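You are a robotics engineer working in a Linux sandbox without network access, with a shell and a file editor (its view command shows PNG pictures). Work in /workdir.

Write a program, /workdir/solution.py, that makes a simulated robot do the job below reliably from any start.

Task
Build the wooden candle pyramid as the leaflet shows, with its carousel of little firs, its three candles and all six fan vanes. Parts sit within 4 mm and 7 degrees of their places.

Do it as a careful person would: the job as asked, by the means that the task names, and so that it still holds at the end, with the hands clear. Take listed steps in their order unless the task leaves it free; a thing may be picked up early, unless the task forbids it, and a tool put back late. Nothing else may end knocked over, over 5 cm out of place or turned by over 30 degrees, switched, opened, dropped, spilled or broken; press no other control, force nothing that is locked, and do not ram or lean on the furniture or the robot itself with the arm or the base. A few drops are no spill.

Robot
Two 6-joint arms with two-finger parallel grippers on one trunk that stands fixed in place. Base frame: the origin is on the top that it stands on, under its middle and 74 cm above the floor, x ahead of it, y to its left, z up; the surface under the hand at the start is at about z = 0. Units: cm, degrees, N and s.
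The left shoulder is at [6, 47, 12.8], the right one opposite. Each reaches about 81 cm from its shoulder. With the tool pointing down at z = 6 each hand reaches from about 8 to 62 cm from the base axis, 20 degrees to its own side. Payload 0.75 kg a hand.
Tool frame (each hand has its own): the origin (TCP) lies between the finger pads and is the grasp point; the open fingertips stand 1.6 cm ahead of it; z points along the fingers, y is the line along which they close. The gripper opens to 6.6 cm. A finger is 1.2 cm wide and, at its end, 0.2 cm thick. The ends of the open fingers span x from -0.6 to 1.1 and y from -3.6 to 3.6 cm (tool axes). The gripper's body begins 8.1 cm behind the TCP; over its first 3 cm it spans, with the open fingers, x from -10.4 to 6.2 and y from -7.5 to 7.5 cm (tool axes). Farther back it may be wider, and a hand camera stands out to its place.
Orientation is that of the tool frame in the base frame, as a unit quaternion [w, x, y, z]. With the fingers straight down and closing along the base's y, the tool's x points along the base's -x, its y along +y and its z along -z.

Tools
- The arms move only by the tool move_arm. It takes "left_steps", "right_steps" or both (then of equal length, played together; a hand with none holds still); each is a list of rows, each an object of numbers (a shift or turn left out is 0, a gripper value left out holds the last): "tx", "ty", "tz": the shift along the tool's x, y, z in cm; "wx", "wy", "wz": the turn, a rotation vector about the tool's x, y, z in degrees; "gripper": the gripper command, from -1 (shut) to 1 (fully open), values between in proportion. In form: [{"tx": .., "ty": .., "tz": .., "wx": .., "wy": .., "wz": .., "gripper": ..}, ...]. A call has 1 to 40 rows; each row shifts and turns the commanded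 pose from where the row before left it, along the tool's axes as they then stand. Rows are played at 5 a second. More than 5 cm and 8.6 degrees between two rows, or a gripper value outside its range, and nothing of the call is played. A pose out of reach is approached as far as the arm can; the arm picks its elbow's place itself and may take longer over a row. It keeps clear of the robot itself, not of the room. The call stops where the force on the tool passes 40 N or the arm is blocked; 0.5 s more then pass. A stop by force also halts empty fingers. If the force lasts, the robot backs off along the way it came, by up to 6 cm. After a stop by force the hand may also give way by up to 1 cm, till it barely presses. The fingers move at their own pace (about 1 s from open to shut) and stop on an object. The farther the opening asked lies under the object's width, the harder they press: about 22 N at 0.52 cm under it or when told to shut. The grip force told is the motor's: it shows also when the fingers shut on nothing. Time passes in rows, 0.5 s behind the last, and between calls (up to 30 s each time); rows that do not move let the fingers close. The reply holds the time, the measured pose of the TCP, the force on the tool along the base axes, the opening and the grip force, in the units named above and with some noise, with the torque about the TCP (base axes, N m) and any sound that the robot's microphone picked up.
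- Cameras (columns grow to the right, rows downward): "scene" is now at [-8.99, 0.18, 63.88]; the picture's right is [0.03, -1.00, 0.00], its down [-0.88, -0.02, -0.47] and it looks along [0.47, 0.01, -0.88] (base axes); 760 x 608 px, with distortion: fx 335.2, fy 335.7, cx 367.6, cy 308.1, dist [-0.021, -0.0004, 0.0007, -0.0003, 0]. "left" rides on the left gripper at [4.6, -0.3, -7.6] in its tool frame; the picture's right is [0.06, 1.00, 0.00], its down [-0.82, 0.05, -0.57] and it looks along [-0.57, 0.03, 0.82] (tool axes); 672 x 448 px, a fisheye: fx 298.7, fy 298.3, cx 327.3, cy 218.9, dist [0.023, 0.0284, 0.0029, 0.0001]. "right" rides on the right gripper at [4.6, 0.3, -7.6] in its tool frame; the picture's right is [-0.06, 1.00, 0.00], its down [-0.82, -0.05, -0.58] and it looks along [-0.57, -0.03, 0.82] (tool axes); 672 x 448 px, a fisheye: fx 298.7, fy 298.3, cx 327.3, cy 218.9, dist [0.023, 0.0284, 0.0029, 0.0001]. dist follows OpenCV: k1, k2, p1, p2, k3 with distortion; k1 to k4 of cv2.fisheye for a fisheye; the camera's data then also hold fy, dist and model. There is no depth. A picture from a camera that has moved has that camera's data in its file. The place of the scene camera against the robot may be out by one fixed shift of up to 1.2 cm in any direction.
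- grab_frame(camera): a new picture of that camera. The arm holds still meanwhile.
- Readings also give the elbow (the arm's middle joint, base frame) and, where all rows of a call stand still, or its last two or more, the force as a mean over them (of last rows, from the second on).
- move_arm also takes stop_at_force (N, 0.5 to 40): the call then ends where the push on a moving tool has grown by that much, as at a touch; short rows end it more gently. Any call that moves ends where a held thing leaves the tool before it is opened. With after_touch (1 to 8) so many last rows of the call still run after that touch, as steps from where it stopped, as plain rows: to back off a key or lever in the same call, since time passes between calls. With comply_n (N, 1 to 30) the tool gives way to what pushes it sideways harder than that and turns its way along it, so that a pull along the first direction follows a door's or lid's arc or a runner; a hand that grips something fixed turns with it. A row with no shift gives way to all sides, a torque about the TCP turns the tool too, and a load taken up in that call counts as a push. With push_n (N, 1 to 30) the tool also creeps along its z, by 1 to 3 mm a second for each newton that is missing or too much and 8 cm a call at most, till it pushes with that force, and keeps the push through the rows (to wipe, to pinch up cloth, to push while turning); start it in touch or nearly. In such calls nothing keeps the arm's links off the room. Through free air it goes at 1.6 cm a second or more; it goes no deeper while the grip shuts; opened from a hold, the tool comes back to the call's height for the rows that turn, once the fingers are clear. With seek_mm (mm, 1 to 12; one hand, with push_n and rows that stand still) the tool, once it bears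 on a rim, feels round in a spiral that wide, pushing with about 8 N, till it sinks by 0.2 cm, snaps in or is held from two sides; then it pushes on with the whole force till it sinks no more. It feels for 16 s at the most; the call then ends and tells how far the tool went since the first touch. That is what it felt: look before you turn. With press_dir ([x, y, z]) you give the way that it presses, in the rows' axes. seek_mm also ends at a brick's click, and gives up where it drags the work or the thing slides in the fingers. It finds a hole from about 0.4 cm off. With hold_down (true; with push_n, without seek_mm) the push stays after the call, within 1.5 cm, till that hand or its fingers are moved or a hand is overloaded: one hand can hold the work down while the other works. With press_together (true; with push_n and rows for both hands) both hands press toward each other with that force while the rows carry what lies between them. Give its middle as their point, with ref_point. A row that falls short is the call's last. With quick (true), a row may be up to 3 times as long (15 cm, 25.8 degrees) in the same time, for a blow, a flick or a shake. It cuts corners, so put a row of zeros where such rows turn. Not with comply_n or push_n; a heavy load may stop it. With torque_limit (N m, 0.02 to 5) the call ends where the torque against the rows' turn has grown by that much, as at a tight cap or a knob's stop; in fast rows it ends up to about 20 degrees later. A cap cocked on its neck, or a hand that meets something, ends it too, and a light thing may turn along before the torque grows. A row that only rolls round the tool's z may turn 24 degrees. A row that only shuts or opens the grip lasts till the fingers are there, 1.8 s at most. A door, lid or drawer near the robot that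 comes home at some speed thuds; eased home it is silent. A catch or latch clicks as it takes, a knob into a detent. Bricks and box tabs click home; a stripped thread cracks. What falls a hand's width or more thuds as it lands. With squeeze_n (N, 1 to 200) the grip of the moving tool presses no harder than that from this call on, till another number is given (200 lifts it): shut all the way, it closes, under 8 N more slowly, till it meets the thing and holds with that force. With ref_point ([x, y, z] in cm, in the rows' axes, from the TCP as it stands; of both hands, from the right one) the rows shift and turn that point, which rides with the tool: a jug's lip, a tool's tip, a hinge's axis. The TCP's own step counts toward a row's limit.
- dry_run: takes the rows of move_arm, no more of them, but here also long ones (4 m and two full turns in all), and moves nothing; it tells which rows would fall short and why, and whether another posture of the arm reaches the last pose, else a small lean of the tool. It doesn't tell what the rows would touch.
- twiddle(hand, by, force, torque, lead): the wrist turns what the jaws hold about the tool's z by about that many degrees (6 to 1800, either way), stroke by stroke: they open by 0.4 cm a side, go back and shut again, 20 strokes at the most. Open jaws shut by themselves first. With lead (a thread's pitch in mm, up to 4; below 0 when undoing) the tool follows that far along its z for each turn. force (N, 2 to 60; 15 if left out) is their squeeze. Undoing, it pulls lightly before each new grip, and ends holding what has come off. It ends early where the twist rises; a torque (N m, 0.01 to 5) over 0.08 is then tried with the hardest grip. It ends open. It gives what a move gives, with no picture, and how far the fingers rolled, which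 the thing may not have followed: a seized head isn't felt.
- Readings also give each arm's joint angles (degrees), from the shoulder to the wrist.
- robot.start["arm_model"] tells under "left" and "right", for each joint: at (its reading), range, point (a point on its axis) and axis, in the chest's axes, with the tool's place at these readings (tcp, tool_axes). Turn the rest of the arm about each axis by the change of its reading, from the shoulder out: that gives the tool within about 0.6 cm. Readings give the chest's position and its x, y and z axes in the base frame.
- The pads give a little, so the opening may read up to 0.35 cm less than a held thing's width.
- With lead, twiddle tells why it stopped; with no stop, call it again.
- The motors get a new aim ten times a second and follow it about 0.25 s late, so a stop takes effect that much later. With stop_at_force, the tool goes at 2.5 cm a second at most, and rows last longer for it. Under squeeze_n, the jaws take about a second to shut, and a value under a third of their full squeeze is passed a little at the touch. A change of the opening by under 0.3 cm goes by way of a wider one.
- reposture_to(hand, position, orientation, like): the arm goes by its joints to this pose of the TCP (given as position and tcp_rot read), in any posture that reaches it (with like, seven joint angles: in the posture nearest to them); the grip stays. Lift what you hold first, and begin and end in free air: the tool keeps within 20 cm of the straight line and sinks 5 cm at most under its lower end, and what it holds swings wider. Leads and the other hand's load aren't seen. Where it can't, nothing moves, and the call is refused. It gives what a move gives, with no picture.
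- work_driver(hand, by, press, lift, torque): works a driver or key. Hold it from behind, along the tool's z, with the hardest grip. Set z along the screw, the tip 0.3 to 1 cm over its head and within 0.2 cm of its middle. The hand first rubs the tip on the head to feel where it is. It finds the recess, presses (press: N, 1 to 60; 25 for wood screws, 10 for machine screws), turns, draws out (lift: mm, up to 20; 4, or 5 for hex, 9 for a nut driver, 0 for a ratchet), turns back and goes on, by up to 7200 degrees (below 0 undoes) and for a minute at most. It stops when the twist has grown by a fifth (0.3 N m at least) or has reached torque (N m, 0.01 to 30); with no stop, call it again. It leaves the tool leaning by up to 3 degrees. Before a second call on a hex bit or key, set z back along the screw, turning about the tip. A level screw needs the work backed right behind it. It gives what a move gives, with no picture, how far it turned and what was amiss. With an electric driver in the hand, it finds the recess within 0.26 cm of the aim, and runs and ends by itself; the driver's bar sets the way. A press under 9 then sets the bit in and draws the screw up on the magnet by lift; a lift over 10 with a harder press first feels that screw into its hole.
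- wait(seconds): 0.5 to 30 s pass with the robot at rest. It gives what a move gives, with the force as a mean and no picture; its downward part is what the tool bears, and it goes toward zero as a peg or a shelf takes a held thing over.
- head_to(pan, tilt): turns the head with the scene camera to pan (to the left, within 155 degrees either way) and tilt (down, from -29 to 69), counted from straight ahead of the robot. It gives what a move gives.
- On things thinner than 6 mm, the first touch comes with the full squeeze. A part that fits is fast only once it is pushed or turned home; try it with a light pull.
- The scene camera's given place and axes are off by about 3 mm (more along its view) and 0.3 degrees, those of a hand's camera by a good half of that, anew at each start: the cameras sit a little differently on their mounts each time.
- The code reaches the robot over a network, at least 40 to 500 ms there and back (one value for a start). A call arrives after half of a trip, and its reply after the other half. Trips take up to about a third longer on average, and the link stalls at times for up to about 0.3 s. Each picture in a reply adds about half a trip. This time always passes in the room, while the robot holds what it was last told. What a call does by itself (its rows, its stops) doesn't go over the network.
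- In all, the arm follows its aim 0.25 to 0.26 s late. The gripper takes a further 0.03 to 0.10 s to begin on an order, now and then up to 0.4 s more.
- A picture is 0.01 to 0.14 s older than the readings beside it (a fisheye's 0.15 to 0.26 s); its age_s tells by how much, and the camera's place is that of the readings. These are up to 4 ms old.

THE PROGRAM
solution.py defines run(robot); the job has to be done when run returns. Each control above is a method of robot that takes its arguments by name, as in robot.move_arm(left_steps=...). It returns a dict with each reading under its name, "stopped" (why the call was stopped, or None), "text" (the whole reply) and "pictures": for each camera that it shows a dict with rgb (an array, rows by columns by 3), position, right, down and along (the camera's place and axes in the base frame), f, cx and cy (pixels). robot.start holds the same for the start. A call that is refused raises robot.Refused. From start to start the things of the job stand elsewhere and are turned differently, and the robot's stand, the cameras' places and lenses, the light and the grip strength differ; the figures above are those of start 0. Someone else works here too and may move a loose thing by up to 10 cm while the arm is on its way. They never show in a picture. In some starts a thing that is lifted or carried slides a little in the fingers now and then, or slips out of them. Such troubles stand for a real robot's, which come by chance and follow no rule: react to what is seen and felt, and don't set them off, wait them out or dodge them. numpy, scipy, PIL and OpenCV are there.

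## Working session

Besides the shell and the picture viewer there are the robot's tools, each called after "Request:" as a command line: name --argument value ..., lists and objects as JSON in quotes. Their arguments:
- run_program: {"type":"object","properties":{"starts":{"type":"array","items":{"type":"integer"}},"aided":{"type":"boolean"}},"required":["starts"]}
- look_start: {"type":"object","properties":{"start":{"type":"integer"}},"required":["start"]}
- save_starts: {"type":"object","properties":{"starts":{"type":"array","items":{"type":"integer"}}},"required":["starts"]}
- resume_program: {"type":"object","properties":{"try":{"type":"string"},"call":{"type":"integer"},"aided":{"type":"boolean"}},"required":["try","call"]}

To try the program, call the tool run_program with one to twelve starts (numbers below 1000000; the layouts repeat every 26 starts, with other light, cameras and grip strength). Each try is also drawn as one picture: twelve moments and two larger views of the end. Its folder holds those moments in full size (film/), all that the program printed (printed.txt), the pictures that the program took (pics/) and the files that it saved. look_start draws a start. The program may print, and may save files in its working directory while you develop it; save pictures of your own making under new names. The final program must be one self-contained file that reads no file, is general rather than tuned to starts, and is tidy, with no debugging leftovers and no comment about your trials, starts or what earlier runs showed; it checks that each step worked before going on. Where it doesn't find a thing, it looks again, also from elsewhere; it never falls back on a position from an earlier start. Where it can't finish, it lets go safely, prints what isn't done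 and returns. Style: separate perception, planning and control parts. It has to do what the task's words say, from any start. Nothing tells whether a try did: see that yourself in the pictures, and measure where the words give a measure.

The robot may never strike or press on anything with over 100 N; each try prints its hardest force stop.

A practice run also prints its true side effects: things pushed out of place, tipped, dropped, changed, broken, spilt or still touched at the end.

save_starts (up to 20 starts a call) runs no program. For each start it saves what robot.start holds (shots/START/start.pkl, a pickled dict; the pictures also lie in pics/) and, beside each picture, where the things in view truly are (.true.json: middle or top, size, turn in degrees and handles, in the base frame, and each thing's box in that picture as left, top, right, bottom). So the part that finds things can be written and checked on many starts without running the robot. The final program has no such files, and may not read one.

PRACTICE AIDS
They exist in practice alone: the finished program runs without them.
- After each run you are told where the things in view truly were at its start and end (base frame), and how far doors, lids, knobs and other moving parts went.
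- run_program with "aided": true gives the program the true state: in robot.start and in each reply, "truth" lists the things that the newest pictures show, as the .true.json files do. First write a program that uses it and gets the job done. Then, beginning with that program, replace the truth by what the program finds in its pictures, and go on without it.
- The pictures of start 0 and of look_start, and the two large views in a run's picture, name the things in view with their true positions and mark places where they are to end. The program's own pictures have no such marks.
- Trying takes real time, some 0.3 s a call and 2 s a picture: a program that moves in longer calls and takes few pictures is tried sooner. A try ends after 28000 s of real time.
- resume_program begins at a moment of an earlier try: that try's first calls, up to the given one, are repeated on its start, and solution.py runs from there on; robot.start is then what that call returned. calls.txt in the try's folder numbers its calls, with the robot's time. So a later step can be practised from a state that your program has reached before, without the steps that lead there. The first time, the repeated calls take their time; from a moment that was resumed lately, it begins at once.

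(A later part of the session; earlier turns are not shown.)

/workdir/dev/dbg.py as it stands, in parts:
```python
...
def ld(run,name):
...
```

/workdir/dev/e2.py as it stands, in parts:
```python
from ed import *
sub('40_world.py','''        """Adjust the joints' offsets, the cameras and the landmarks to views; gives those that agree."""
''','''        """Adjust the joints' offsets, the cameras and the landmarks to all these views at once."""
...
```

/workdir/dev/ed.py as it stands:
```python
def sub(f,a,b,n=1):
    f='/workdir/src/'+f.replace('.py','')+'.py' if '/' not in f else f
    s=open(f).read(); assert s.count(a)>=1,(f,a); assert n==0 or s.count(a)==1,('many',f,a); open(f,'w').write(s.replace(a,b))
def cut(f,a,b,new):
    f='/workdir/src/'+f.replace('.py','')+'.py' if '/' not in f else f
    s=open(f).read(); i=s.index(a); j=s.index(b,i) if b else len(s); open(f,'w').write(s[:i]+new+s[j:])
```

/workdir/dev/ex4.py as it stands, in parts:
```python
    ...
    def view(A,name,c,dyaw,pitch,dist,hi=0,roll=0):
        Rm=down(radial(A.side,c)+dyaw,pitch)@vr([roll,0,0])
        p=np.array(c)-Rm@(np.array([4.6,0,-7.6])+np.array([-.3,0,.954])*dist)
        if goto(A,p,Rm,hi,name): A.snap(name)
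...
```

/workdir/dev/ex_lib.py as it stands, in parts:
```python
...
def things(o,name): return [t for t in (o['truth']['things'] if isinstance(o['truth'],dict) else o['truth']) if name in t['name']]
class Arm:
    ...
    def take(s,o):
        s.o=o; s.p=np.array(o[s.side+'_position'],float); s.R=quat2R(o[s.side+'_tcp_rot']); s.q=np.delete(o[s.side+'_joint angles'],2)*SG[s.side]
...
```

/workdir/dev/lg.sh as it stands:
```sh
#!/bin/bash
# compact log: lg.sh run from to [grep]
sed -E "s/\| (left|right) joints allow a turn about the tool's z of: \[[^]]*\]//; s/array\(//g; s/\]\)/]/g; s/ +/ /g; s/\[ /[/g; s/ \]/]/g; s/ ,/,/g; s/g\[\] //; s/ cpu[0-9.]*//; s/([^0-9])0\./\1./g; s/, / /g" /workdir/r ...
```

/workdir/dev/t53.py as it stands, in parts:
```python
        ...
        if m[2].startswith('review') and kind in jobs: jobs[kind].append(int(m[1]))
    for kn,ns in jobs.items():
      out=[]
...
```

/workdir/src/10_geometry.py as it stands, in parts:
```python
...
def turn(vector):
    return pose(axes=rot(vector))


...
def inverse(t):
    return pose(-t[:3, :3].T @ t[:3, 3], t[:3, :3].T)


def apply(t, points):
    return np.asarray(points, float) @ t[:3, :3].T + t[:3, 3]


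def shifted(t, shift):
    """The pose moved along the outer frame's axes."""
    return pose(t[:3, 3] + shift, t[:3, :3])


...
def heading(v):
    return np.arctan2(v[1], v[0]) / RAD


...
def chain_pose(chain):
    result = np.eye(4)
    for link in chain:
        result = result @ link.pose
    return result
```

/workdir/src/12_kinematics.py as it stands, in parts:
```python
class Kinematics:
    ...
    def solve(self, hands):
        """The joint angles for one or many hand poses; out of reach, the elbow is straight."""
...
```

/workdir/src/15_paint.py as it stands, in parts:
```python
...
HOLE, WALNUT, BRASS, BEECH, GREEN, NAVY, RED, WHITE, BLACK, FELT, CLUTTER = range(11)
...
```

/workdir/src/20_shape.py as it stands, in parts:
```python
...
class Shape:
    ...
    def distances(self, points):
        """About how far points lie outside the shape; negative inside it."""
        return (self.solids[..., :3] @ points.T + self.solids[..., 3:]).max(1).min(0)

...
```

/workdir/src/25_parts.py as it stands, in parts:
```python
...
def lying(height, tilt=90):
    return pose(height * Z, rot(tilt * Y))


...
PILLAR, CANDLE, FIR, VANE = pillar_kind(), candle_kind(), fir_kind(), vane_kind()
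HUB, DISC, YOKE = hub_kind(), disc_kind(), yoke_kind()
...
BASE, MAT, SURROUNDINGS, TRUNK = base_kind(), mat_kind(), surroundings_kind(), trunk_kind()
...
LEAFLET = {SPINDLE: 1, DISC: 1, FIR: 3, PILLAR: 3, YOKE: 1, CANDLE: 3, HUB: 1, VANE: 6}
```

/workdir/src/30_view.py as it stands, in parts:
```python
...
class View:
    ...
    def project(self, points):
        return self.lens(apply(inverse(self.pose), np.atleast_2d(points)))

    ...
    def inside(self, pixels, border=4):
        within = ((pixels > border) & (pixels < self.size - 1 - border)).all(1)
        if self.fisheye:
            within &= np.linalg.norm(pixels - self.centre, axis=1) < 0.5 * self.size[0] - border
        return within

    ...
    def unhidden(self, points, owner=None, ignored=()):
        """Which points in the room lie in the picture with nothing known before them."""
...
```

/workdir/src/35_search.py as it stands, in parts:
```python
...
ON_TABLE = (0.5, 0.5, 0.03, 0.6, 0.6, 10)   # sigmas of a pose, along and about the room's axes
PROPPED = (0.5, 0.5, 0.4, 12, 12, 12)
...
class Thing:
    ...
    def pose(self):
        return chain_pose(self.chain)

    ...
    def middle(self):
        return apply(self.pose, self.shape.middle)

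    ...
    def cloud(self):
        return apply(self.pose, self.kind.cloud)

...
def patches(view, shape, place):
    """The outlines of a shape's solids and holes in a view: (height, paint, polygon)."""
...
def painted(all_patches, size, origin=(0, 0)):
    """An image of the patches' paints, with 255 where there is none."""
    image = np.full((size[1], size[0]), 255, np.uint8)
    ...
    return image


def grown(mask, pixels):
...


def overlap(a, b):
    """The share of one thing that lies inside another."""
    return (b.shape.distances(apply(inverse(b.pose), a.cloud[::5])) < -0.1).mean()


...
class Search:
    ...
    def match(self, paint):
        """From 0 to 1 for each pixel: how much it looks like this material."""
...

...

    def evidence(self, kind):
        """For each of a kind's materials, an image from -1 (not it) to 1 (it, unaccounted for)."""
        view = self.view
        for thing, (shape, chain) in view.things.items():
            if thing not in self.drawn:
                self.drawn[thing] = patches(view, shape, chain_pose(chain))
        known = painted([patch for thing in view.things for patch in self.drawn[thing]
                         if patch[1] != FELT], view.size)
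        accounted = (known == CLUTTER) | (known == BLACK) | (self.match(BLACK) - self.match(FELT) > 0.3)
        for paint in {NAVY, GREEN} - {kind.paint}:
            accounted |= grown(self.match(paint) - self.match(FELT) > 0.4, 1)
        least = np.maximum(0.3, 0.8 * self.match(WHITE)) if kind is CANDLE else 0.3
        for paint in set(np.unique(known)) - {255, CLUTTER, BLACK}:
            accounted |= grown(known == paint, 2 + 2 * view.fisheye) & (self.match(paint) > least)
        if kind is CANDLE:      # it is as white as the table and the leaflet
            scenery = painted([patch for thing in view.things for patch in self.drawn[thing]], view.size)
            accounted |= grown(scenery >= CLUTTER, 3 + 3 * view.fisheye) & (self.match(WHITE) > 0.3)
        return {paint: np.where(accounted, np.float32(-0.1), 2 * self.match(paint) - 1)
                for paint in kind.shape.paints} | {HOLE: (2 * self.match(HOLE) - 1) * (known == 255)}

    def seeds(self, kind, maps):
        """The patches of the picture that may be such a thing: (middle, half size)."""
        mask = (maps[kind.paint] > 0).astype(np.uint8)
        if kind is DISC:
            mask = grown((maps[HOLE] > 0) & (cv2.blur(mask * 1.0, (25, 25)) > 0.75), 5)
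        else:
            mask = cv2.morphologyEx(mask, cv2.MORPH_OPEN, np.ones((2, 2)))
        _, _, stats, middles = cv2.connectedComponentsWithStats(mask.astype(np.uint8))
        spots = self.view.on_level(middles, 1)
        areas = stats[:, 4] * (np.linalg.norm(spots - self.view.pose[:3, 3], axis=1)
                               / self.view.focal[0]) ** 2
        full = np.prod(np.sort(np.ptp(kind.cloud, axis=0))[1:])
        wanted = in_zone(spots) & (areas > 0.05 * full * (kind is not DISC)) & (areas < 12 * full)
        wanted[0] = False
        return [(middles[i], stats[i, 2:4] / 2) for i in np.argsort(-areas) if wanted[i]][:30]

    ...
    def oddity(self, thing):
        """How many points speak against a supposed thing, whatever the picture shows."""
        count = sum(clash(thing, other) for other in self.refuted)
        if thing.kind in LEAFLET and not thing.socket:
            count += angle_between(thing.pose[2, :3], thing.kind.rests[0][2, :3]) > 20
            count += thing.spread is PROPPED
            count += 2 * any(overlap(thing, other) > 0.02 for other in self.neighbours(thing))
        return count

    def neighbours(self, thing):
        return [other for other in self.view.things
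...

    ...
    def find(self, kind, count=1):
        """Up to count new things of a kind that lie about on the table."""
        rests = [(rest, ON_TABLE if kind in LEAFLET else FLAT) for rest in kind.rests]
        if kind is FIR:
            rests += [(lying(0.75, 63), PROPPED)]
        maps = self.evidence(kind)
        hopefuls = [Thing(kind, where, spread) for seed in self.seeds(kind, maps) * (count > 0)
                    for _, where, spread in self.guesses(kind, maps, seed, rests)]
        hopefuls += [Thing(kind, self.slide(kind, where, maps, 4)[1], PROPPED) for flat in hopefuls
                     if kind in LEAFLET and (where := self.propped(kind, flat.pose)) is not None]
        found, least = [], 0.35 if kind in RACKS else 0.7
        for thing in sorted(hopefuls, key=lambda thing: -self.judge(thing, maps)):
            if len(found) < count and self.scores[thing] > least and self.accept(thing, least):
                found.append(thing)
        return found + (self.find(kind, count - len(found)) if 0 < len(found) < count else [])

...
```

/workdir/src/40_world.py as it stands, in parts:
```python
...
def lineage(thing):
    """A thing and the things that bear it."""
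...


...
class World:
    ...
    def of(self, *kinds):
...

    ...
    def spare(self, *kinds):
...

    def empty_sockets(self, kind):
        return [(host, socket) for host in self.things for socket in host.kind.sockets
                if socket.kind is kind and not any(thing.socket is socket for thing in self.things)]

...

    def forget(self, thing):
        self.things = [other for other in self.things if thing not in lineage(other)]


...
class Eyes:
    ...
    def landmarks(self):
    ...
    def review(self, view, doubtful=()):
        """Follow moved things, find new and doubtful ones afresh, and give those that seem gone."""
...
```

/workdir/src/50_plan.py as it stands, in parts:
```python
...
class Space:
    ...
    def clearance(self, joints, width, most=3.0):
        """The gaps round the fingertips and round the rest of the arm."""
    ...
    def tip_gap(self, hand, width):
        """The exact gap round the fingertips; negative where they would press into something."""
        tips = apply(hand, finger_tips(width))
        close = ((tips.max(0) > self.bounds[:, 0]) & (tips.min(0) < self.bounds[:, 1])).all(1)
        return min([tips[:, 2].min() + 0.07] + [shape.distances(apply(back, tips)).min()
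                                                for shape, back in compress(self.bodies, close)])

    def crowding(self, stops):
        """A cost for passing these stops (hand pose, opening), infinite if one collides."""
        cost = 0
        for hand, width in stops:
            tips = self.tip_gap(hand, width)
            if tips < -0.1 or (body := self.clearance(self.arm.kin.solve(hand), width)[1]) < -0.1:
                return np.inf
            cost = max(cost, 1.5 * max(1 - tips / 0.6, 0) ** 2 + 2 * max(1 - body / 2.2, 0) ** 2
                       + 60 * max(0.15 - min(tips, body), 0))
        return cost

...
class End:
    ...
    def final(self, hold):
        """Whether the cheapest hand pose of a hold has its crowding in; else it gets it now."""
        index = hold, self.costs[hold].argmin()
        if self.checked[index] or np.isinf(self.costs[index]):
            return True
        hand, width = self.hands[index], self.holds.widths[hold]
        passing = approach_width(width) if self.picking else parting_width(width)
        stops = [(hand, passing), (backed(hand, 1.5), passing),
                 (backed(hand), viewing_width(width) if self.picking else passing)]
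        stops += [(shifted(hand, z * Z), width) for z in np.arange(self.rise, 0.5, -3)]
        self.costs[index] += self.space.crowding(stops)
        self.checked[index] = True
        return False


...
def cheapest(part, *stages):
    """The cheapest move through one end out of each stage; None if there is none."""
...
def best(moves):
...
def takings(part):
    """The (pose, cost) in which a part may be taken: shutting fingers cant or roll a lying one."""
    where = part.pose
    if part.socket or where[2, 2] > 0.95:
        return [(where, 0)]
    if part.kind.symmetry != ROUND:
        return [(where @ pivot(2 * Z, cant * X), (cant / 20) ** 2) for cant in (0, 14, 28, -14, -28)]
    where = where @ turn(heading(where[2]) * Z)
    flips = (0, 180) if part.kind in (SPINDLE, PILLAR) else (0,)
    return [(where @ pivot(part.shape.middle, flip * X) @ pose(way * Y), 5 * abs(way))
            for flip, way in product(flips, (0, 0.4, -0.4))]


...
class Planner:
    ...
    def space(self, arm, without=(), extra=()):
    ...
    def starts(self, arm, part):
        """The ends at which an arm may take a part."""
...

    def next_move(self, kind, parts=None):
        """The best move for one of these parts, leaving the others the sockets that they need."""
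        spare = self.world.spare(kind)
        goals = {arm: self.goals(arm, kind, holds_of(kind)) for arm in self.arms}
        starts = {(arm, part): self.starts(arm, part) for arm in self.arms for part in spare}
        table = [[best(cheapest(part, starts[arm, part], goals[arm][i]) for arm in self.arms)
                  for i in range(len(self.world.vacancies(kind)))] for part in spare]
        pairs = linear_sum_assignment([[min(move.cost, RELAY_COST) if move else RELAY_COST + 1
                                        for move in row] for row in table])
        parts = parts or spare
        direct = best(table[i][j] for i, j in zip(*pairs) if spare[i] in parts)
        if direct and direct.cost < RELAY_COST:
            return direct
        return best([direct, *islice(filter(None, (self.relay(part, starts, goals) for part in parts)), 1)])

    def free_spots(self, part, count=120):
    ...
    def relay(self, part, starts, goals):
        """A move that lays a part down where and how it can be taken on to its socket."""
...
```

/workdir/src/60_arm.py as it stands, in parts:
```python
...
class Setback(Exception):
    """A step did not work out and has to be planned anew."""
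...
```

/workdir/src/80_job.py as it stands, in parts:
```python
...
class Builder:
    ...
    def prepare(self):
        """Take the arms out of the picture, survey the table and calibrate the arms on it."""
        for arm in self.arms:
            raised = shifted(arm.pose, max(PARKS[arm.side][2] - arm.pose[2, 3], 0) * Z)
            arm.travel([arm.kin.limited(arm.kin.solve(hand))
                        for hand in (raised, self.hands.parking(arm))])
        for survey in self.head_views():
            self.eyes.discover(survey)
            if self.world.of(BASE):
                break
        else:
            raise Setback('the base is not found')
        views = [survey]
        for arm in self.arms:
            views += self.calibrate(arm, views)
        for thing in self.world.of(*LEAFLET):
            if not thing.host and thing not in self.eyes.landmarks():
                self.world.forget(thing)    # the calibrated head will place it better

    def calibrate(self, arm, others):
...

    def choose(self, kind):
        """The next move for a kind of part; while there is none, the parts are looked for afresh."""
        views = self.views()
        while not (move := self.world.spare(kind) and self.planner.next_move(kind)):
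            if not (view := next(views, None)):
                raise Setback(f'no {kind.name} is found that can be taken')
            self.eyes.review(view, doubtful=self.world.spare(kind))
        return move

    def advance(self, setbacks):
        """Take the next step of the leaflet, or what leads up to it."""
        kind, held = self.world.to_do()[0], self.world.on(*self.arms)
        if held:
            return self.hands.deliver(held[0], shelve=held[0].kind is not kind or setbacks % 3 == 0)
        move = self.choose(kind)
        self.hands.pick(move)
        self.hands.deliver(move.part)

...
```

View /tmp/a.png

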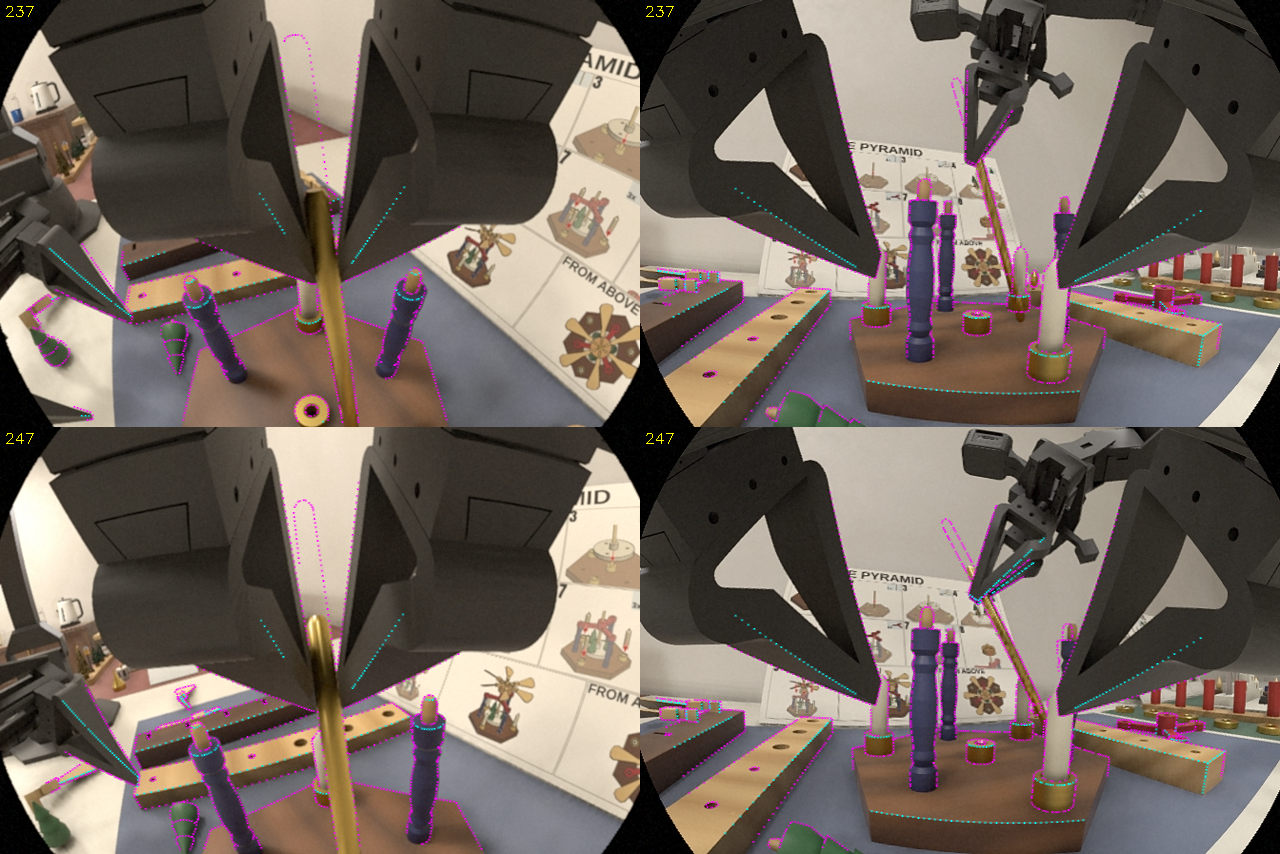

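```bash
cd /workdir/dev; cat > dl.sh <<'E'
#!/bin/bash
# dl.sh run kind count: the log from the drop of a kind on
n=$(awk -v k="===== $2" 'index($0,k){f=1} f&&/test drop/{print substr($1,2); exit}' ../runs/$1/log.txt); echo "== $1 $2"
./lg.sh $1 $n 999 'SETBACK|plan|deliv|discover|confirm|FITTED' | sed -E 's/ q \[.*//; s/ \| .*//; s/ [0-9]+s\]/]/; s/ tilt/ t/g; s/discover/D/; s/'$2'@//g' | cut -c1-120 | awk '{k=$0; sub(/^\[[0-9]+\]/,"",k); if (k!=p) print; p=k}' | head -${3:-16}
E
chmod +x dl.sh; ./dl.sh 016_start262 candle 10; ./dl.sh 016_start262 spindle 16; ./dl.sh 016_start260 candle 16;  ./dl.sh 016_start261 pillar 22
```

```text
== 016_start262 candle
[132] SETBACK test drop [49. 20. 10.]
[138] D ['[51.5 25.17 .7] t90.0 yaw167']
[138] plan [44. 21.61 .63] t.2 yaw90 left w1.40 cost .50 to [28.04 6.28 2.04]
[140] confirm True [44.04 21.61 .6] t.7 yaw90 moved .08
[140] plan [44.04 21.61 .6] t.7 yaw90 left w1.40 cost .13 to [28.04 6.28 2.04]
[146] delivery [43.96 21.72 3.49] t.9 yaw91 left w1.38 cost .03 to [28.04 6.28 2.04]
[162] FITTED candle [. -.01 .02 .27 -.04 -.] TRUE [28.4 6.2 5.3] t0 yaw-121.0 z[2.0 8.5] est[28.08 6.23 5.31]
[162] plan [38.75 21.58 .63] t.9 yaw90 left w1.40 cost .47 to [40.56 13.37 2.04]
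[164] confirm True [38.78 21.67 .64] t.2 yaw91 moved .07
[164] plan [38.78 21.67 .64] t.2 yaw91 left w1.40 cost .15 to [40.56 13.37 2.04]
== 016_start262 spindle
[334] SETBACK test drop [35. -11. 15.]
[342] D ['[37.12 -10.94 .4] t90.0 yaw-137']
[342] plan [37.12 -10.94 .4] t90.0 yaw-137 right w.80 cost 9.22 to [36.45 6.17 .41]
[344] confirm False [37.12 -10.94 .4] t90.0 yaw-137 moved .00
[344] SETBACK the spindle is not where it was
[347] D ['[49.28 .17 .4] t90.0 yaw43']
[347] plan [49.28 .17 .4] t90.0 yaw43 right w.80 cost 7.06 to [36.45 6.17 .41]
[349] confirm True [49.91 .75 .33] t92.1 yaw42 moved .95
[349] plan None
[349] SETBACK the spindle cannot be taken as it lies
[352] plan None
[377] SETBACK no spindle is found that can be taken
[381] plan None
[405] SETBACK no spindle is found that can be taken
[408] plan None
[432] SETBACK no spindle is found that can be taken
== 016_start260 candle
[176] SETBACK test drop [50. 21. 13.]
[190] D ['[49.32 20.79 3.36] t100.4 yaw135']
[190] plan [49.32 20.79 3.36] t100.4 yaw135 left w1.40 cost 29.87 to [10.56 26. .8] RELAY
[192] confirm False [49.32 20.79 3.36] t100.4 yaw135 moved .00
[192] SETBACK the candle is not where it was
[208] confirm True candle rack@[37.65 22.01 .03] t.0 yaw1 moved .44
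[211] confirm True hub@[35.82 -16.96 .01] t.4 yaw56 moved .52
[213] confirm True spindle@[40.22 -8.36 .63] t.3 yaw88 moved .19
[244] SETBACK no candle is found that can be taken
[281] D ['[55.35 18.93 1.92] t80.1 yaw151']
[281] plan [55.35 18.93 1.92] t80.1 yaw151 left w1.40 cost 9.62 to [38.26 -1.55 2.04]
[283] confirm False [55.35 18.93 1.92] t80.1 yaw151 moved .00
[283] SETBACK the candle is not where it was
[334] SETBACK no candle is found that can be taken
[334] plan spindle@[40.22 -8.36 .63] t.3 yaw88 right w.80 cost .83 to [34.1 5.64 .4]
[336] confirm True spindle@[40.27 -8.39 .68] t.4 yaw88 moved .10
== 016_start261 pillar
[41] SETBACK test drop [39. 5. 14.]
[46] confirm True [32.15 -12.08 1.3] t.9 yaw87 moved .28
[46] confirm True spindle@[42.72 -12.38 .61] t.6 yaw88 moved .42
[46] D ['[28.13 .18 2.92] t91.0 yaw-70']
[46] plan [32.16 -12.05 1.3] t.9 yaw88 right w1.60 cost .46 to [29.38 -.2 .72]
[48] confirm True [32. -12.13 1.37] t1.1 yaw89 moved .30
[48] plan [32. -12.13 1.37] t1.1 yaw89 right w1.60 cost .10 to [29.38 -.2 .72]
[53] delivery [32.05 -12.25 4.23] t1.4 yaw89 right w1.58 cost .00 to [29.38 -.2 .72]
[68] FITTED pillar [-. -.02 .02 .03 -.09 -.] TRUE [29.3 -.5 6.8] t0 yaw-73.0 z[.7 12.8] est[29.31 -.31 6.79]
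[68] plan [37.33 -12.18 1.32] t.7 yaw89 right w1.60 cost .41 to [39.04 5.69 .72]
[70] confirm True [37.17 -12.34 1.34] t.5 yaw90 moved .35
[70] plan [37.17 -12.34 1.34] t.5 yaw90 right w1.60 cost .11 to [39.04 5.69 .72]
[75] delivery [37.23 -12.19 3.92] t1.2 yaw90 right w1.61 cost .00 to [39.04 5.69 .72]
[94] FITTED pillar [-. .01 .04 -.05 .01 .] TRUE [39.0 5.4 6.8] t0 yaw-59.0 z[.7 12.8] est[39.03 5.6 6.82]
[94] plan None
[98] D ['[28.24 .44 2.8] t90.8 yaw-122']
[98] plan None
[100] D ['[38.28 6.86 2.98] t89.3 yaw159']
[100] plan [38.28 6.86 2.98] t89.3 yaw159 left w1.60 cost 28.61 to [5.13 -7.46 .9] RELAY
[102] confirm True [38.04 6.71 3.12] t83.8 yaw-154 moved .76
[102] plan [38.04 6.71 3.12] t83.8 yaw-154 right w1.60 cost 15.44 to [10.07 -32.69 .9] RELAY
[105] confirm True [38.28 6.88 2.75] t88.4 yaw-177 moved .91
```

```bash
cd /workdir/dev; cat > t55.py <<'E'
# which review dumps show a place: t55.py run from to x y z
from dbg import *
run=sys.argv[1]; p=np.array(list(map(float,sys.argv[4:7])))
o=[]
for f in sorted(glob.glob(f'/workdir/runs/{run}/dbg/*review*')):
    n=int(f.split('/')[-1][:4])
    if int(sys.argv[2])<=n<=int(sys.argv[3]):
        E,v=ld(run,'%04d_review'%n)
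        if v.inside(v.project(p),30)[0] and v.unhidden(p[None]+Z,ignored=E.world.of(CANDLE))[0]: o.append('%d%s'%(n,'h' if v.fisheye else ''))
print(run,' '.join(o))
E
./dl.sh 016_start261 candle 8;./dl.sh 016_start269 candle 3; python3 t55.py 016_start261 230 330 13.9 -6.1 .7; python3 t55.py 016_start269 150 220 11.4 -17.4 .7;  python3 t55.py 016_start260 180 230 49.9 20.4 5.3
```

```text
== 016_start261 candle
[220] SETBACK test drop [39. 18. 11.]
[226] D ['[44.36 12.3 .7] t90.0 yaw-56']
[226] plan [44.72 19.52 .62] t.6 yaw86 left w1.40 cost .50 to [36.37 12.81 2.03]
[228] confirm True [44.69 19.52 .6] t.2 yaw86 moved .02
[228] plan [44.69 19.52 .6] t.2 yaw86 left w1.40 cost .12 to [36.37 12.81 2.03]
[233] delivery [44.56 19.38 3.58] t.8 yaw86 left w1.36 cost .04 to [36.37 12.81 2.03]
[251] FITTED candle [.01 -.01 .02 .12 .21 -.] TRUE [36.5 12.5 5.3] t0 yaw-148.0 z[2.0 8.5] est[36.47 12.73 5.31]
[251] plan [44.36 12.3 .7] t90.0 yaw-56 left w1.40 cost 30.00 to [10.8 -5.44 .8] RELAY
== 016_start269 candle
[141] SETBACK test drop [24. 4. 18.]
[147] D ['[25.31 5. 3.1] t97.3 yaw-152']
[147] plan [43.38 20.82 .62] t1.1 yaw90 left w1.40 cost .52 to [36.17 10.72 2.02]
016_start261 260 279 285 291 293 295 303h 312h 317 319 321 329h
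016_start269 216 220
016_start260 182 184 186 190h 196 198 200 204h 206h 208h 215h 217h 222 224 226 230h
```

```bash
cd /workdir/dev; OMP_NUM_THREADS=1 python3 t54.py "[('016_start261',285,'candle',(13.9,-6.1,.7)),('016_start261',303,'candle',(13.9,-6.1,.7)),('016_start269',216,'candle',(11.4,-17.4,.7)),('016_start260',182,'candle',(49.9,20.4,5.3)),('016_start260',190,'candle',(49.9,20.4,5.3)),('016_start260',206,'candle',(49.9,20.4,5.3))]" | cut -c1-150
```

```text
016_start261 285 candle (13.9, -6.1, 0.7) seeds []
016_start261 303 candle (13.9, -6.1, 0.7) seeds []
016_start269 216 candle (11.4, -17.4, 0.7) seeds []
016_start260 182 candle (49.9, 20.4, 5.3) seeds [(array([52., 21.,  1.]), array([3. , 3.5]))]
     [50.25 20.48  3.25] [ 0. -0.  1.] f 0.25 e0.49 c0.12 odd3
     [50.31 19.19  1.6 ] [-0.38 -0.78 -0.5 ] P 0.05 e0.38 c0.15 odd4
     [49.56 18.9   2.43] [0.25 0.71 0.66] P 0.01 e0.35 c0.14 odd4
016_start260 190 candle (49.9, 20.4, 5.3) seeds [(array([53., 17.,  1.]), array([55.5, 38. ]))]
     [52.37 19.83  2.78] [ 0.94 -0.3  -0.18] P 0.82 e0.54 c0.40 odd1
     [53.81 19.22  0.7 ] [ 0.95 -0.33  0.  ] f 0.66 e0.51 c0.39 odd2
     [53.74 19.22  0.7 ] [-0.94  0.33  0.  ] f 0.65 e0.51 c0.38 odd2
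016_start260 206 candle (49.9, 20.4, 5.3) seeds []
```

View /tmp/a.png

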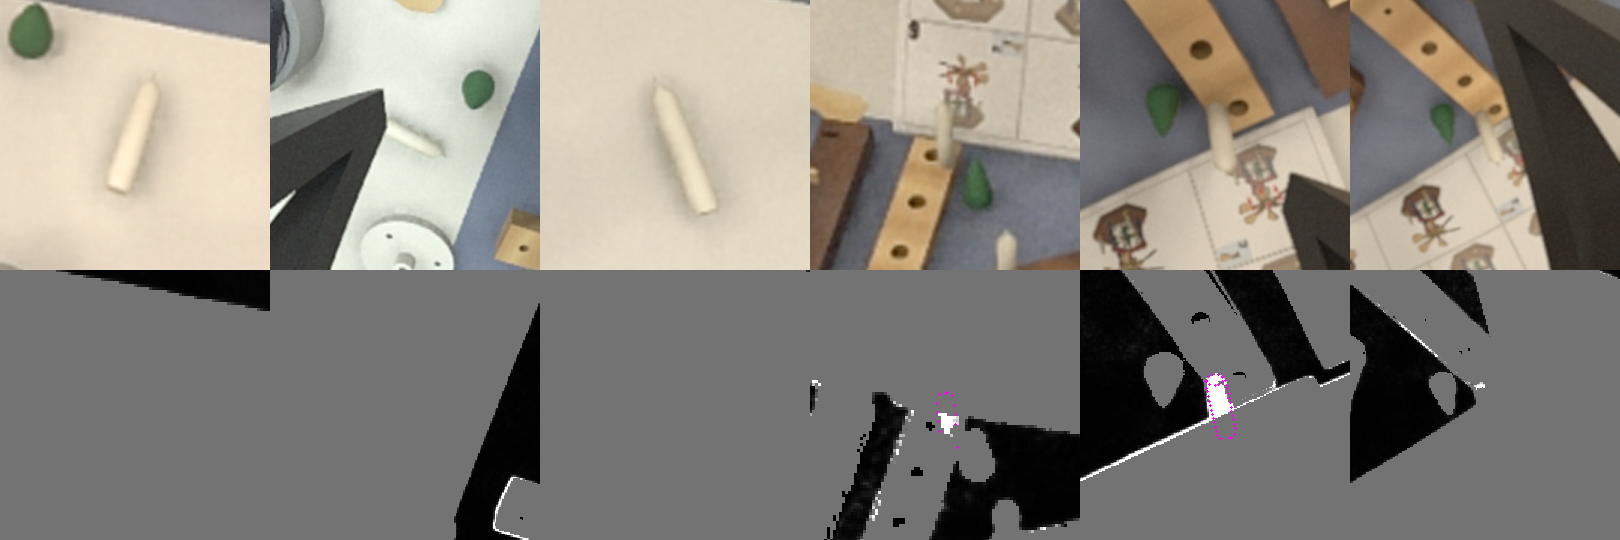

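```bash
cd /workdir/dev; cat > e.py <<'E'
from ed import *
cut('35_search','''    def evidence(self, kind):''','''    def seeds(self, kind, maps):''','''    def sketch(self, without=None):
        """An image of the known things' paints, with 255 where there is none."""
        for thing, (shape, chain) in self.view.things.items():
            if thing not in self.drawn:
                self.drawn[thing] = patches(self.view, shape, chain_pose(chain))
        return painted([patch for thing in self.view.things for patch in self.drawn[thing]
                        if patch[1] != without], self.view.size)

    def plain_white(self):
        """The leaflet and the bare table, but for bright ridges such as a candle makes there."""
        scenery, grey, scale = self.sketch(), self.view.smooth.mean(2), 1 + self.view.fisheye
        around = cv2.morphologyEx(grey, cv2.MORPH_OPEN, np.ones((11 * scale ** 2,) * 2))
        plain = grown(scenery == 255, 3 * scale) & (grey < 1.08 * around)
        return (plain | grown(scenery == CLUTTER, 5 * scale)) & (self.match(WHITE) > 0.3)

    def evidence(self, kind):
        """For each of a kind's materials, an image from -1 (not it) to 1 (it, unaccounted for)."""
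        known, least = self.sketch(without=FELT), 0.3
        accounted = (known == CLUTTER) | (known == BLACK) | (self.match(BLACK) - self.match(FELT) > 0.3)
        if kind is CANDLE:
            accounted |= self.plain_white()
            least = np.maximum(least, 0.8 * self.match(WHITE))
        for paint in {NAVY, GREEN} - {kind.paint}:
            accounted |= grown(self.match(paint) - self.match(FELT) > 0.4, 1)
        for paint in set(np.unique(known)) - {255, CLUTTER, BLACK}:
            accounted |= grown(known == paint, 2 + 2 * self.view.fisheye) & (self.match(paint) > least)
        return {paint: np.where(accounted, np.float32(-0.1), 2 * self.match(paint) - 1)
                for paint in kind.shape.paints} | {HOLE: (2 * self.match(HOLE) - 1) * (known == 255)}

''')
sub('35_search','''            rests += [(lying(0.75, 63), PROPPED)]
''','''            rests += [(lying(0.75, 63), PROPPED)]
        if kind is CANDLE:
            rests += [(pose(2 * Z), ON_TABLE)]      # on its rack or on the base
''')
sub('35_search','''            count += 2 * any(overlap(thing, other) > 0.02 for other in self.neighbours(thing))
''','''            count += 2 * any(overlap(thing, other) > 0.02 for other in self.neighbours(thing))
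            count += 9 * (thing.cloud[:, 2].min() > 1.5
                          and not any(overlap(thing, other, 0.8) for other in self.neighbours(thing)))
''')
sub('35_search','''def overlap(a, b):
    """The share of one thing that lies inside another."""
    return (b.shape.distances(apply(inverse(b.pose), a.cloud[::5])) < -0.1).mean()
''','''def overlap(a, b, margin=-0.1):
    """The share of one thing that lies inside another, or within a margin round it."""
    return (b.shape.distances(apply(inverse(b.pose), a.cloud[::5])) < margin).mean()
''')
sub('50_plan','''    def crowding(self, stops):
        """A cost for passing these stops (hand pose, opening), infinite if one collides."""''','''    def crowding(self, stops, give):
        """A cost for passing stops (hand pose, opening), infinite if things must give way more."""''')
sub('50_plan','''            if tips < -0.1 or (body := self.clearance(self.arm.kin.solve(hand), width)[1]) < -0.1:''','''            if tips < -give or (body := self.clearance(self.arm.kin.solve(hand), width)[1]) < -0.1:''')
sub('50_plan','''self.space.crowding(stops)''','''self.space.crowding(stops, 0.4 if self.picking and not self.socket else 0.1)''')
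sub('50_plan','''        return min([tips[:, 2].min() + 0.07] + [shape.distances(apply(back, tips)).min()
                                                for shape, back in compress(self.bodies, close)])''','''        return min([tips[:, 2].min() + 0.07] + [shape.distances(apply(back, tips)).min()
                                                for shape, back in compress(self.bodies, close)])''')
sub('50_plan','''    where = where @ turn(heading(where[2]) * Z)
''','''    where = shifted(where, max(-part.cloud[:, 2].min(), 0) * Z) @ turn(heading(where[2]) * Z)
''')
sub('50_plan','''        return best([direct, *islice(filter(None, (self.relay(part, starts, goals) for part in parts)), 1)])
''','''        takes = filter(None, (best(cheapest(part, starts[arm, part]) for arm in self.arms) for part in parts))
        relays = (self.relay(take.part, starts, goals) for take in sorted(takes, key=lambda take: take.cost))
        return best([direct, *islice(filter(None, relays), 1)])
''')
cut('80_job','''    def choose(self, kind):''','''    def advance(self, setbacks):''','''    def choose(self, kind):
        """The next move for a kind of part; while there is none, the parts are looked for afresh."""
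        views = self.views()
        while not (move := self.planner.first_move(kind)):
            if not (view := next(views, None)):
                self.world.forget(*self.world.loose(kind))
                raise Setback(f'no {kind.name} is found that can be taken')
            self.eyes.review(view, doubtful=self.world.spare(kind))
        return move

''')
sub('80_job','''        for thing in self.world.of(*LEAFLET):
            if not thing.host and thing not in self.eyes.landmarks():
                self.world.forget(thing)    # the calibrated head will place it better
''','''        self.world.forget(*self.world.loose(DISC, FIR, VANE))   # the head will now place them better
''')
sub('40_world','''    def forget(self, thing):
        self.things = [other for other in self.things if thing not in lineage(other)]
''','''    def forget(self, *things):
        self.things = [other for other in self.things if set(things).isdisjoint(lineage(other))]
''')
sub('40_world','''    def empty_sockets(self, kind):''','''    def loose(self, *kinds):
        return [thing for thing in self.of(*kinds) if not thing.host]

    def empty_sockets(self, kind):''')
sub('50_plan','''    def next_move(self, kind, parts=None):
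        """The best move for one of these parts, leaving the others the sockets that they need."""
''','''    def first_move(self, kind):
        """The best move for any spare part of a kind; one that lies on the base goes first."""
        base = self.world.of(BASE)[0]
        strays = [part for part in self.world.loose(kind) if part.middle[2] > 2 and overlap(part, base, 0.8)]
        moves = (self.next_move(kind, parts) for parts in (strays, self.world.spare(kind)) if parts)
        return next(filter(None, moves), None)

    def next_move(self, kind, parts):
        """The best move for one of these parts, leaving the others the sockets that they need."""
''')
sub('50_plan','''        parts = parts or spare
''','')
E
python3 e.py; OMP_NUM_THREADS=1 python3 t54.py "[('016_start261',285,'candle',(13.9,-6.1,.7)),('016_start261',303,'candle',(13.9,-6.1,.7)),('016_start269',216,'candle',(11.4,-17.4,.7)),('016_start260',182,'candle',(49.9,20.4,5.3)),('016_start260',190,'candle',(49.9,20.4,5.3)),('016_start260',208,'candle',(49.9,20.4,5.3))]" | cut -c1-150; sed -i 's/    for kn,ns in jobs.items():/    for kn,ns in jobs.items():\n      if kn not in os.environ.get("K",kn): continue/' t53.py; export K=candle; (OMP_NUM_THREADS=1 python3 t53.py 260 261 264 > /tmp/o1 2>&1 &  OMP_NUM_THREADS=1 python3 t53.py 265 266 270 > /tmp/o2 2>&1; wait); cat /tmp/o1 /tmp/o2
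```

```text
016_start261 285 candle (13.9, -6.1, 0.7) seeds [(array([13., -6.,  1.]), array([ 8. , 17.5])), (array([20., -1.,  1.]), array([7.5, 5.5]))]
     [14.1 -6.2  0.7] [-0.97  0.23 -0.  ] f 0.83 e0.40 c0.43 odd0
     [13.96 -6.12  0.7 ] [ 0.97 -0.25  0.  ] f 0.82 e0.39 c0.43 odd0
     [11.97 -5.65  3.25] [ 0. -0.  1.] f 0.75 e0.38 c0.49 odd1
016_start261 303 candle (13.9, -6.1, 0.7) seeds []
016_start269 216 candle (11.4, -17.4, 0.7) seeds [(array([ 10., -18.,   1.]), array([10. , 20.5]))]
     [ 10.9  -17.52   0.7 ] [-0.89 -0.46  0.  ] f 0.84 e0.39 c0.45 odd0
     [ 10.74 -17.76   0.7 ] [ 0.96  0.29 -0.  ] f 0.80 e0.35 c0.45 odd0
016_start260 182 candle (49.9, 20.4, 5.3) seeds [(array([52., 21.,  1.]), array([2. , 2.5]))]
     [50.82 18.84  0.7 ] [-0.62 -0.78  0.  ] f -0.02 e0.12 c0.10 odd2
     [49.97 19.12  1.87] [0.47 0.78 0.41] P -0.07 e0.31 c0.10 odd4
     [51.2  19.16  0.7 ] [0.72 0.69 0.  ] f -0.18 e0.00 c0.06 odd2
016_start260 190 candle (49.9, 20.4, 5.3) seeds [(array([52., 20.,  1.]), array([ 7.5, 13.5]))]
     [52.21 19.86  2.51] [-0.94  0.3   0.18] P 0.78 e0.57 c0.34 odd1
     [50.23 20.52  5.25] [-0.01 -0.    1.  ] f 0.75 e0.55 c0.32 odd1
     [52.47 19.76  2.87] [ 0.95 -0.31 -0.08] P 0.74 e0.53 c0.33 odd1
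016_start260 208 candle (49.9, 20.4, 5.3) seeds []
260 candle [455] H1 f1.02/[56. 38.] p0.93/1.1 | H2 f1.16/[56. 38.] p0.79/1.5 | H2 f1.18/[56. 38.] f0.92/[-4. -5.] | h0 f1.29/0.4 f1.24/[56. 38.] | h0 p1.27/0.4 f1.27/0.3 | h2 f0.94/[-4.  6.] f1.12/[20. 21.] | h2 f1.08/[20.  7.] f1.02/[ 20. -13.] | h0 f0.99/[21.  9.] f1.29/[21. 17.] | h0 | h2 f1.15/[ 20. -10.] f1.12/[-4. -6.] | h2 f0.84/[ 20. -10.]
261 candle [463] H1 p1.25/0.5 f1.02/[20. 29.] | H1 f1.49/[-2. 56.] p1.22/0.5 | H1 p1.29/0.4 f1.07/[20. 38.] | H1 f1.49/[-2. 56.] p1.24/0.5 | H0 p1.20/0.2 f0.75/0.3 | h0 f1.40/0.2 | h2 s1.39/1.7 p1.26/0.3 | h1 s1.39/1.8 p1.25/0.5 | h1 f1.19/[20. -0.] p1.04/1.8 | h0 | h0 f1.12/[ 56. -22.] f1.01/[20. 29.]
264 candle [403] H1 f1.62/2.5 f0.86/[45. 22.] | H1 f1.42/2.3 f0.86/[70. 36.] | H1 s0.95/[45. 22.] f1.59/2.6 | H1 f1.43/2.4 p0.97/[47. 23.] | h0 f1.30/[44. 22.] | h1 f1.52/2.4 f1.40/[44. 22.] | h0 f1.18/[-3.  7.] f1.13/[45. 22.] | h1 f0.87/[21. 16.] f0.83/3.2 | h0 f1.00/[ 57. -28.] f0.96/[ 57. -22.] | h0 f1.11/[ 57. -21.] | h1 s1.11/[45. 23.] f1.14/[21. -8.]
265 candle [604] H1 p1.15/[43. 23.] f0.96/[49. 42.] | H1 p1.21/[42. 23.] p1.09/[48. 40.] | H1 p1.26/[-2. 55.] p1.16/[42. 23.] | H1 f1.17/[40. 22.] f1.01/[-4. -5.] | h0 f1.24/[40. 22.] | h1 s1.32/[41. 22.] f1.08/[20. -3.] | h0 s1.09/[41. 22.] f1.18/[-4.  7.] | h1 f1.00/[20.  6.] f0.93/[20. 14.] | h0 f1.24/[20.  3.] f1.05/[ 56. -23.] | h0 f1.39/[21. 24.] f1.32/[28. 42.] | h1 p1.37/[42. 27.] f1.06/[-4. -7.]
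266 candle [296] H1 p1.46/0.2 f1.26/[20. 42.] | H1 p1.46/0.2 f1.15/[51. 31.] | H1 p1.46/0.3 f1.18/[20. 42.] | H1 p1.49/0.3 f1.19/[19. 42.] | H1 p1.46/0.2 f1.04/[ 51. -20.] | h0 p1.47/0.4 f1.43/0.4 | h0 p1.56/0.3 f1.45/0.4 | h2 p1.22/0.7 f1.14/[51. 38.] | h1 p1.50/0.2 f1.11/[51. 32.] | h0 | h0 s1.29/3.1 f1.13/[31. 43.]
270 candle [355] H1 f1.84/0.7 f1.07/[49. 56.] | H1 f1.84/0.7 f0.99/[49. 56.] | H1 f1.84/0.6 f0.96/[48. 56.] | H1 f1.66/0.5 f0.92/[56. 28.] | h0 f1.65/0.5 | h1 f1.82/0.5 f1.26/[21. -3.] | h0 f1.78/0.5 f1.23/[20. 35.] | h1 f1.83/0.6 f1.02/[ 20. -13.] | h0 f1.11/[ 57. -22.] f0.90/[ 57. -28.] | h1 f1.62/[21. 20.] f1.14/[21. 37.] | h1 f1.39/0.7 f1.01/[-3. -7.]
```

```bash
cd /workdir/dev; cat > e.py <<'E'
from ed import *
sub('35_search','''        plain = grown(scenery == 255, 3 * scale) & (grey < 1.08 * around)
        return (plain | grown(scenery == CLUTTER, 5 * scale)) & (self.match(WHITE) > 0.3)
''','''        white = self.match(WHITE) > 0.3
        ridges = (grey > 1.08 * around) & ~grown((scenery != 255) | (grey < 0.4 * self.view.white[1]), 7)
        return grown(scenery >= CLUTTER, 3 * scale) & white & ~ridges
''')
E
python3 e.py; OMP_NUM_THREADS=1 python3 t54.py "[('016_start261',285,'candle',(13.9,-6.1,.7)),('016_start269',216,'candle',(11.4,-17.4,.7)),('016_start260',182,'candle',(49.9,20.4,5.3)),('016_start260',190,'candle',(49.9,20.4,5.3))]" | cut -c1-150;export K=candle; (OMP_NUM_THREADS=1 python3 t53.py 260 261 264 > /tmp/o1 2>&1 &  OMP_NUM_THREADS=1 python3 t53.py 265 266 270 > /tmp/o2 2>&1; wait); cat /tmp/o1 /tmp/o2; ./lg.sh 016_start261 251 300 'confirm|deliv' | cut -c1-120; ./lg.sh 016_start269 180 230 'confirm|deliv' | cut -c1-120
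```

```text
016_start261 285 candle (13.9, -6.1, 0.7) seeds [(array([13., -6.,  1.]), array([ 8. , 17.5]))]
     [14.07 -6.18  0.7 ] [-0.97  0.23 -0.  ] f 0.83 e0.40 c0.43 odd0
     [13.96 -6.12  0.7 ] [ 0.97 -0.25  0.  ] f 0.82 e0.39 c0.43 odd0
     [11.97 -5.65  3.25] [ 0. -0.  1.] f 0.75 e0.38 c0.49 odd1
016_start269 216 candle (11.4, -17.4, 0.7) seeds [(array([ 10., -18.,   1.]), array([10. , 20.5]))]
     [ 10.87 -17.52   0.7 ] [-0.88 -0.47  0.  ] f 0.85 e0.39 c0.45 odd0
     [ 10.74 -17.76   0.7 ] [ 0.96  0.29 -0.  ] f 0.80 e0.35 c0.45 odd0
016_start260 182 candle (49.9, 20.4, 5.3) seeds [(array([52., 21.,  1.]), array([3. , 3.5]))]
     [48.07 18.9   5.25] [ 0. -0.  1.] f 0.25 e0.36 c0.02 odd1
     [50.25 20.48  3.25] [ 0. -0.  1.] f 0.25 e0.49 c0.12 odd3
     [50.31 19.19  1.6 ] [-0.38 -0.78 -0.5 ] P 0.05 e0.38 c0.15 odd4
016_start260 190 candle (49.9, 20.4, 5.3) seeds [(array([53., 17.,  1.]), array([55.5, 38. ]))]
     [52.33 19.85  2.78] [ 0.94 -0.3  -0.18] P 0.83 e0.56 c0.39 odd1
     [53.81 19.22  0.7 ] [ 0.95 -0.33  0.  ] f 0.66 e0.51 c0.39 odd2
     [53.74 19.22  0.7 ] [-0.94  0.33  0.  ] f 0.65 e0.51 c0.38 odd2
260 candle [455] H1 p0.93/1.1 | H2 p0.79/1.5 p0.75/2.6 | H0 f0.93/0.5 p0.78/0.7 | h0 f1.29/0.4 p0.96/1.0 | h1 f1.35/[21. -3.] p1.27/0.4 | h1 f1.08/[ 73. -39.] f1.05/0.3 | h2 p0.82/2.6 f0.76/[ 20. -10.] | h0 f1.04/[21.  3.] f0.87/[19. -9.] | h0 f1.30/[21. 15.] | h2 f1.05/[-3. -7.] f1.01/2.2 | h2 p1.22/3.5 f0.92/[20. -3.]
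261 candle [463] H1 p1.28/0.4 | H1 p1.25/0.4 | H1 p1.29/0.4 | H1 p1.29/0.5 | H0 p1.21/0.4 f0.76/0.3 | h0 f1.40/0.2 | h2 s1.39/1.7 p1.26/0.3 | h1 s1.40/1.8 p1.29/0.4 | h0 f1.02/0.3 | h0 f1.11/[20. -6.] | h0 f1.36/[20. 18.] f1.00/[ 56. -22.]
264 candle [403] H1 f1.39/2.6 f1.01/[70. 36.] | H1 f1.45/2.3 f0.92/[71. 36.] | H1 s0.95/[45. 22.] f1.46/2.4 | H1 f1.44/2.4 p0.97/[47. 23.] | h0 f1.30/[44. 22.] f0.80/[58. 31.] | h1 f1.52/2.4 f1.40/[44. 22.] | h0 f1.14/[45. 22.] f0.71/2.8 | h1 f0.84/3.2 p0.72/3.7 | h0 f0.98/[21. -4.] | h0 f1.02/[ 57. -21.] | h1 s1.11/[45. 23.] f1.17/1.9
265 candle [604] H1 p1.15/[43. 23.] | H1 p1.21/[42. 23.] | H1 p1.16/[42. 23.] | H1 f1.17/[40. 22.] | h0 f1.24/[40. 22.] | h1 s1.32/[41. 22.] f1.16/[20. -1.] | h0 s1.09/[41. 22.] f0.75/[-4.  7.] | h1 f0.86/[20.  5.] f0.73/[  15. -108.] | h0 f1.06/[20.  1.] | h0 f1.04/[ 56. -21.] f0.78/[22. 21.] | h1 p1.28/[42. 27.] f0.99/[-4. -7.]
266 candle [296] H0 p1.46/0.2 f0.72/0.5 | H0 p1.46/0.2 f0.73/0.4 | H1 p1.46/0.3 | H1 p1.49/0.3 | H0 p1.46/0.2 f0.83/0.5 | h0 p1.47/0.4 f1.43/0.4 | h0 p1.07/0.3 f1.01/0.4 | h2 p1.22/0.7 | h1 p1.50/0.2 f1.01/[ 15. -13.] | h0 | h1
270 candle [355] H1 f1.84/0.7 | H1 f1.84/0.7 | H1 f1.84/0.6 | H1 f1.66/0.5 f0.72/[56. 28.] | h0 f1.65/0.5 | h1 f1.82/0.5 f0.90/[ 21. -14.] | h0 f1.78/0.5 f0.79/[48. 43.] | h1 f1.83/0.6 f0.80/[58. 28.] | h0 f0.85/[19. -1.] f1.32/[21. 19.] | h1 f1.37/[21. 18.] f1.00/[ 57. -20.] | h1 f1.39/0.7 f0.97/[-3. -7.]
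[254 649s] confirm True candle@[30.76 26.67 3.09] tilt87.1 yaw73 moved 14.45
[256 670s] confirm False candle@[30.76 26.67 3.09] tilt87.1 yaw73 moved .00
[262 693s] confirm True candle@[40.54 17.31 .71] tilt90.0 yaw123 moved .19
[264 705s] confirm True candle@[40.59 17.27 .71] tilt90.4 yaw125 moved .07
[269 719s] delivery candle@[40.57 17.23 2.18] tilt91.3 yaw-54 left w1.36 cost 24.10 to [10.8 -5.44 2.61] RELAY q [[-80. 
[275 741s] confirm True candle@[10.76 -5.41 .3] tilt86.9 yaw179 moved .40
[281 766s] confirm False candle@[10.76 -5.41 .3] tilt86.9 yaw179 moved .00
[287 793s] confirm False candle@[54.18 34.43 .7] tilt89.9 yaw99 moved .00
[181 372s] delivery candle@[37.62 20.99 3.51] tilt1.0 yaw90 left w1.37 cost .04 to [36.1 10.79 2.02] q [[-44. 31. 87. -2
[200 406s] confirm True candle@[25.4 5.05 2.99] tilt95.2 yaw-149 moved .12
[206 418s] delivery candle@[25.4 4.8 4.7] tilt97.7 yaw23 right w1.37 cost 14.26 to [8.01 -19.27 2.93] RELAY q [[99. 7. 1
[212 432s] confirm False candle@[8.1 -19.11 1.3] tilt89.3 yaw-70 moved .00
[218 442s] confirm True spindle@[48.32 -10.39 .61] tilt.3 yaw95 moved .12
[226 455s] confirm True vane@[29.35 30.14 1.27] tilt4.2 yaw90 moved .13
[226 455s] confirm True candle rack@[34.99 21.19 .03] tilt.0 yaw1 moved .45
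```

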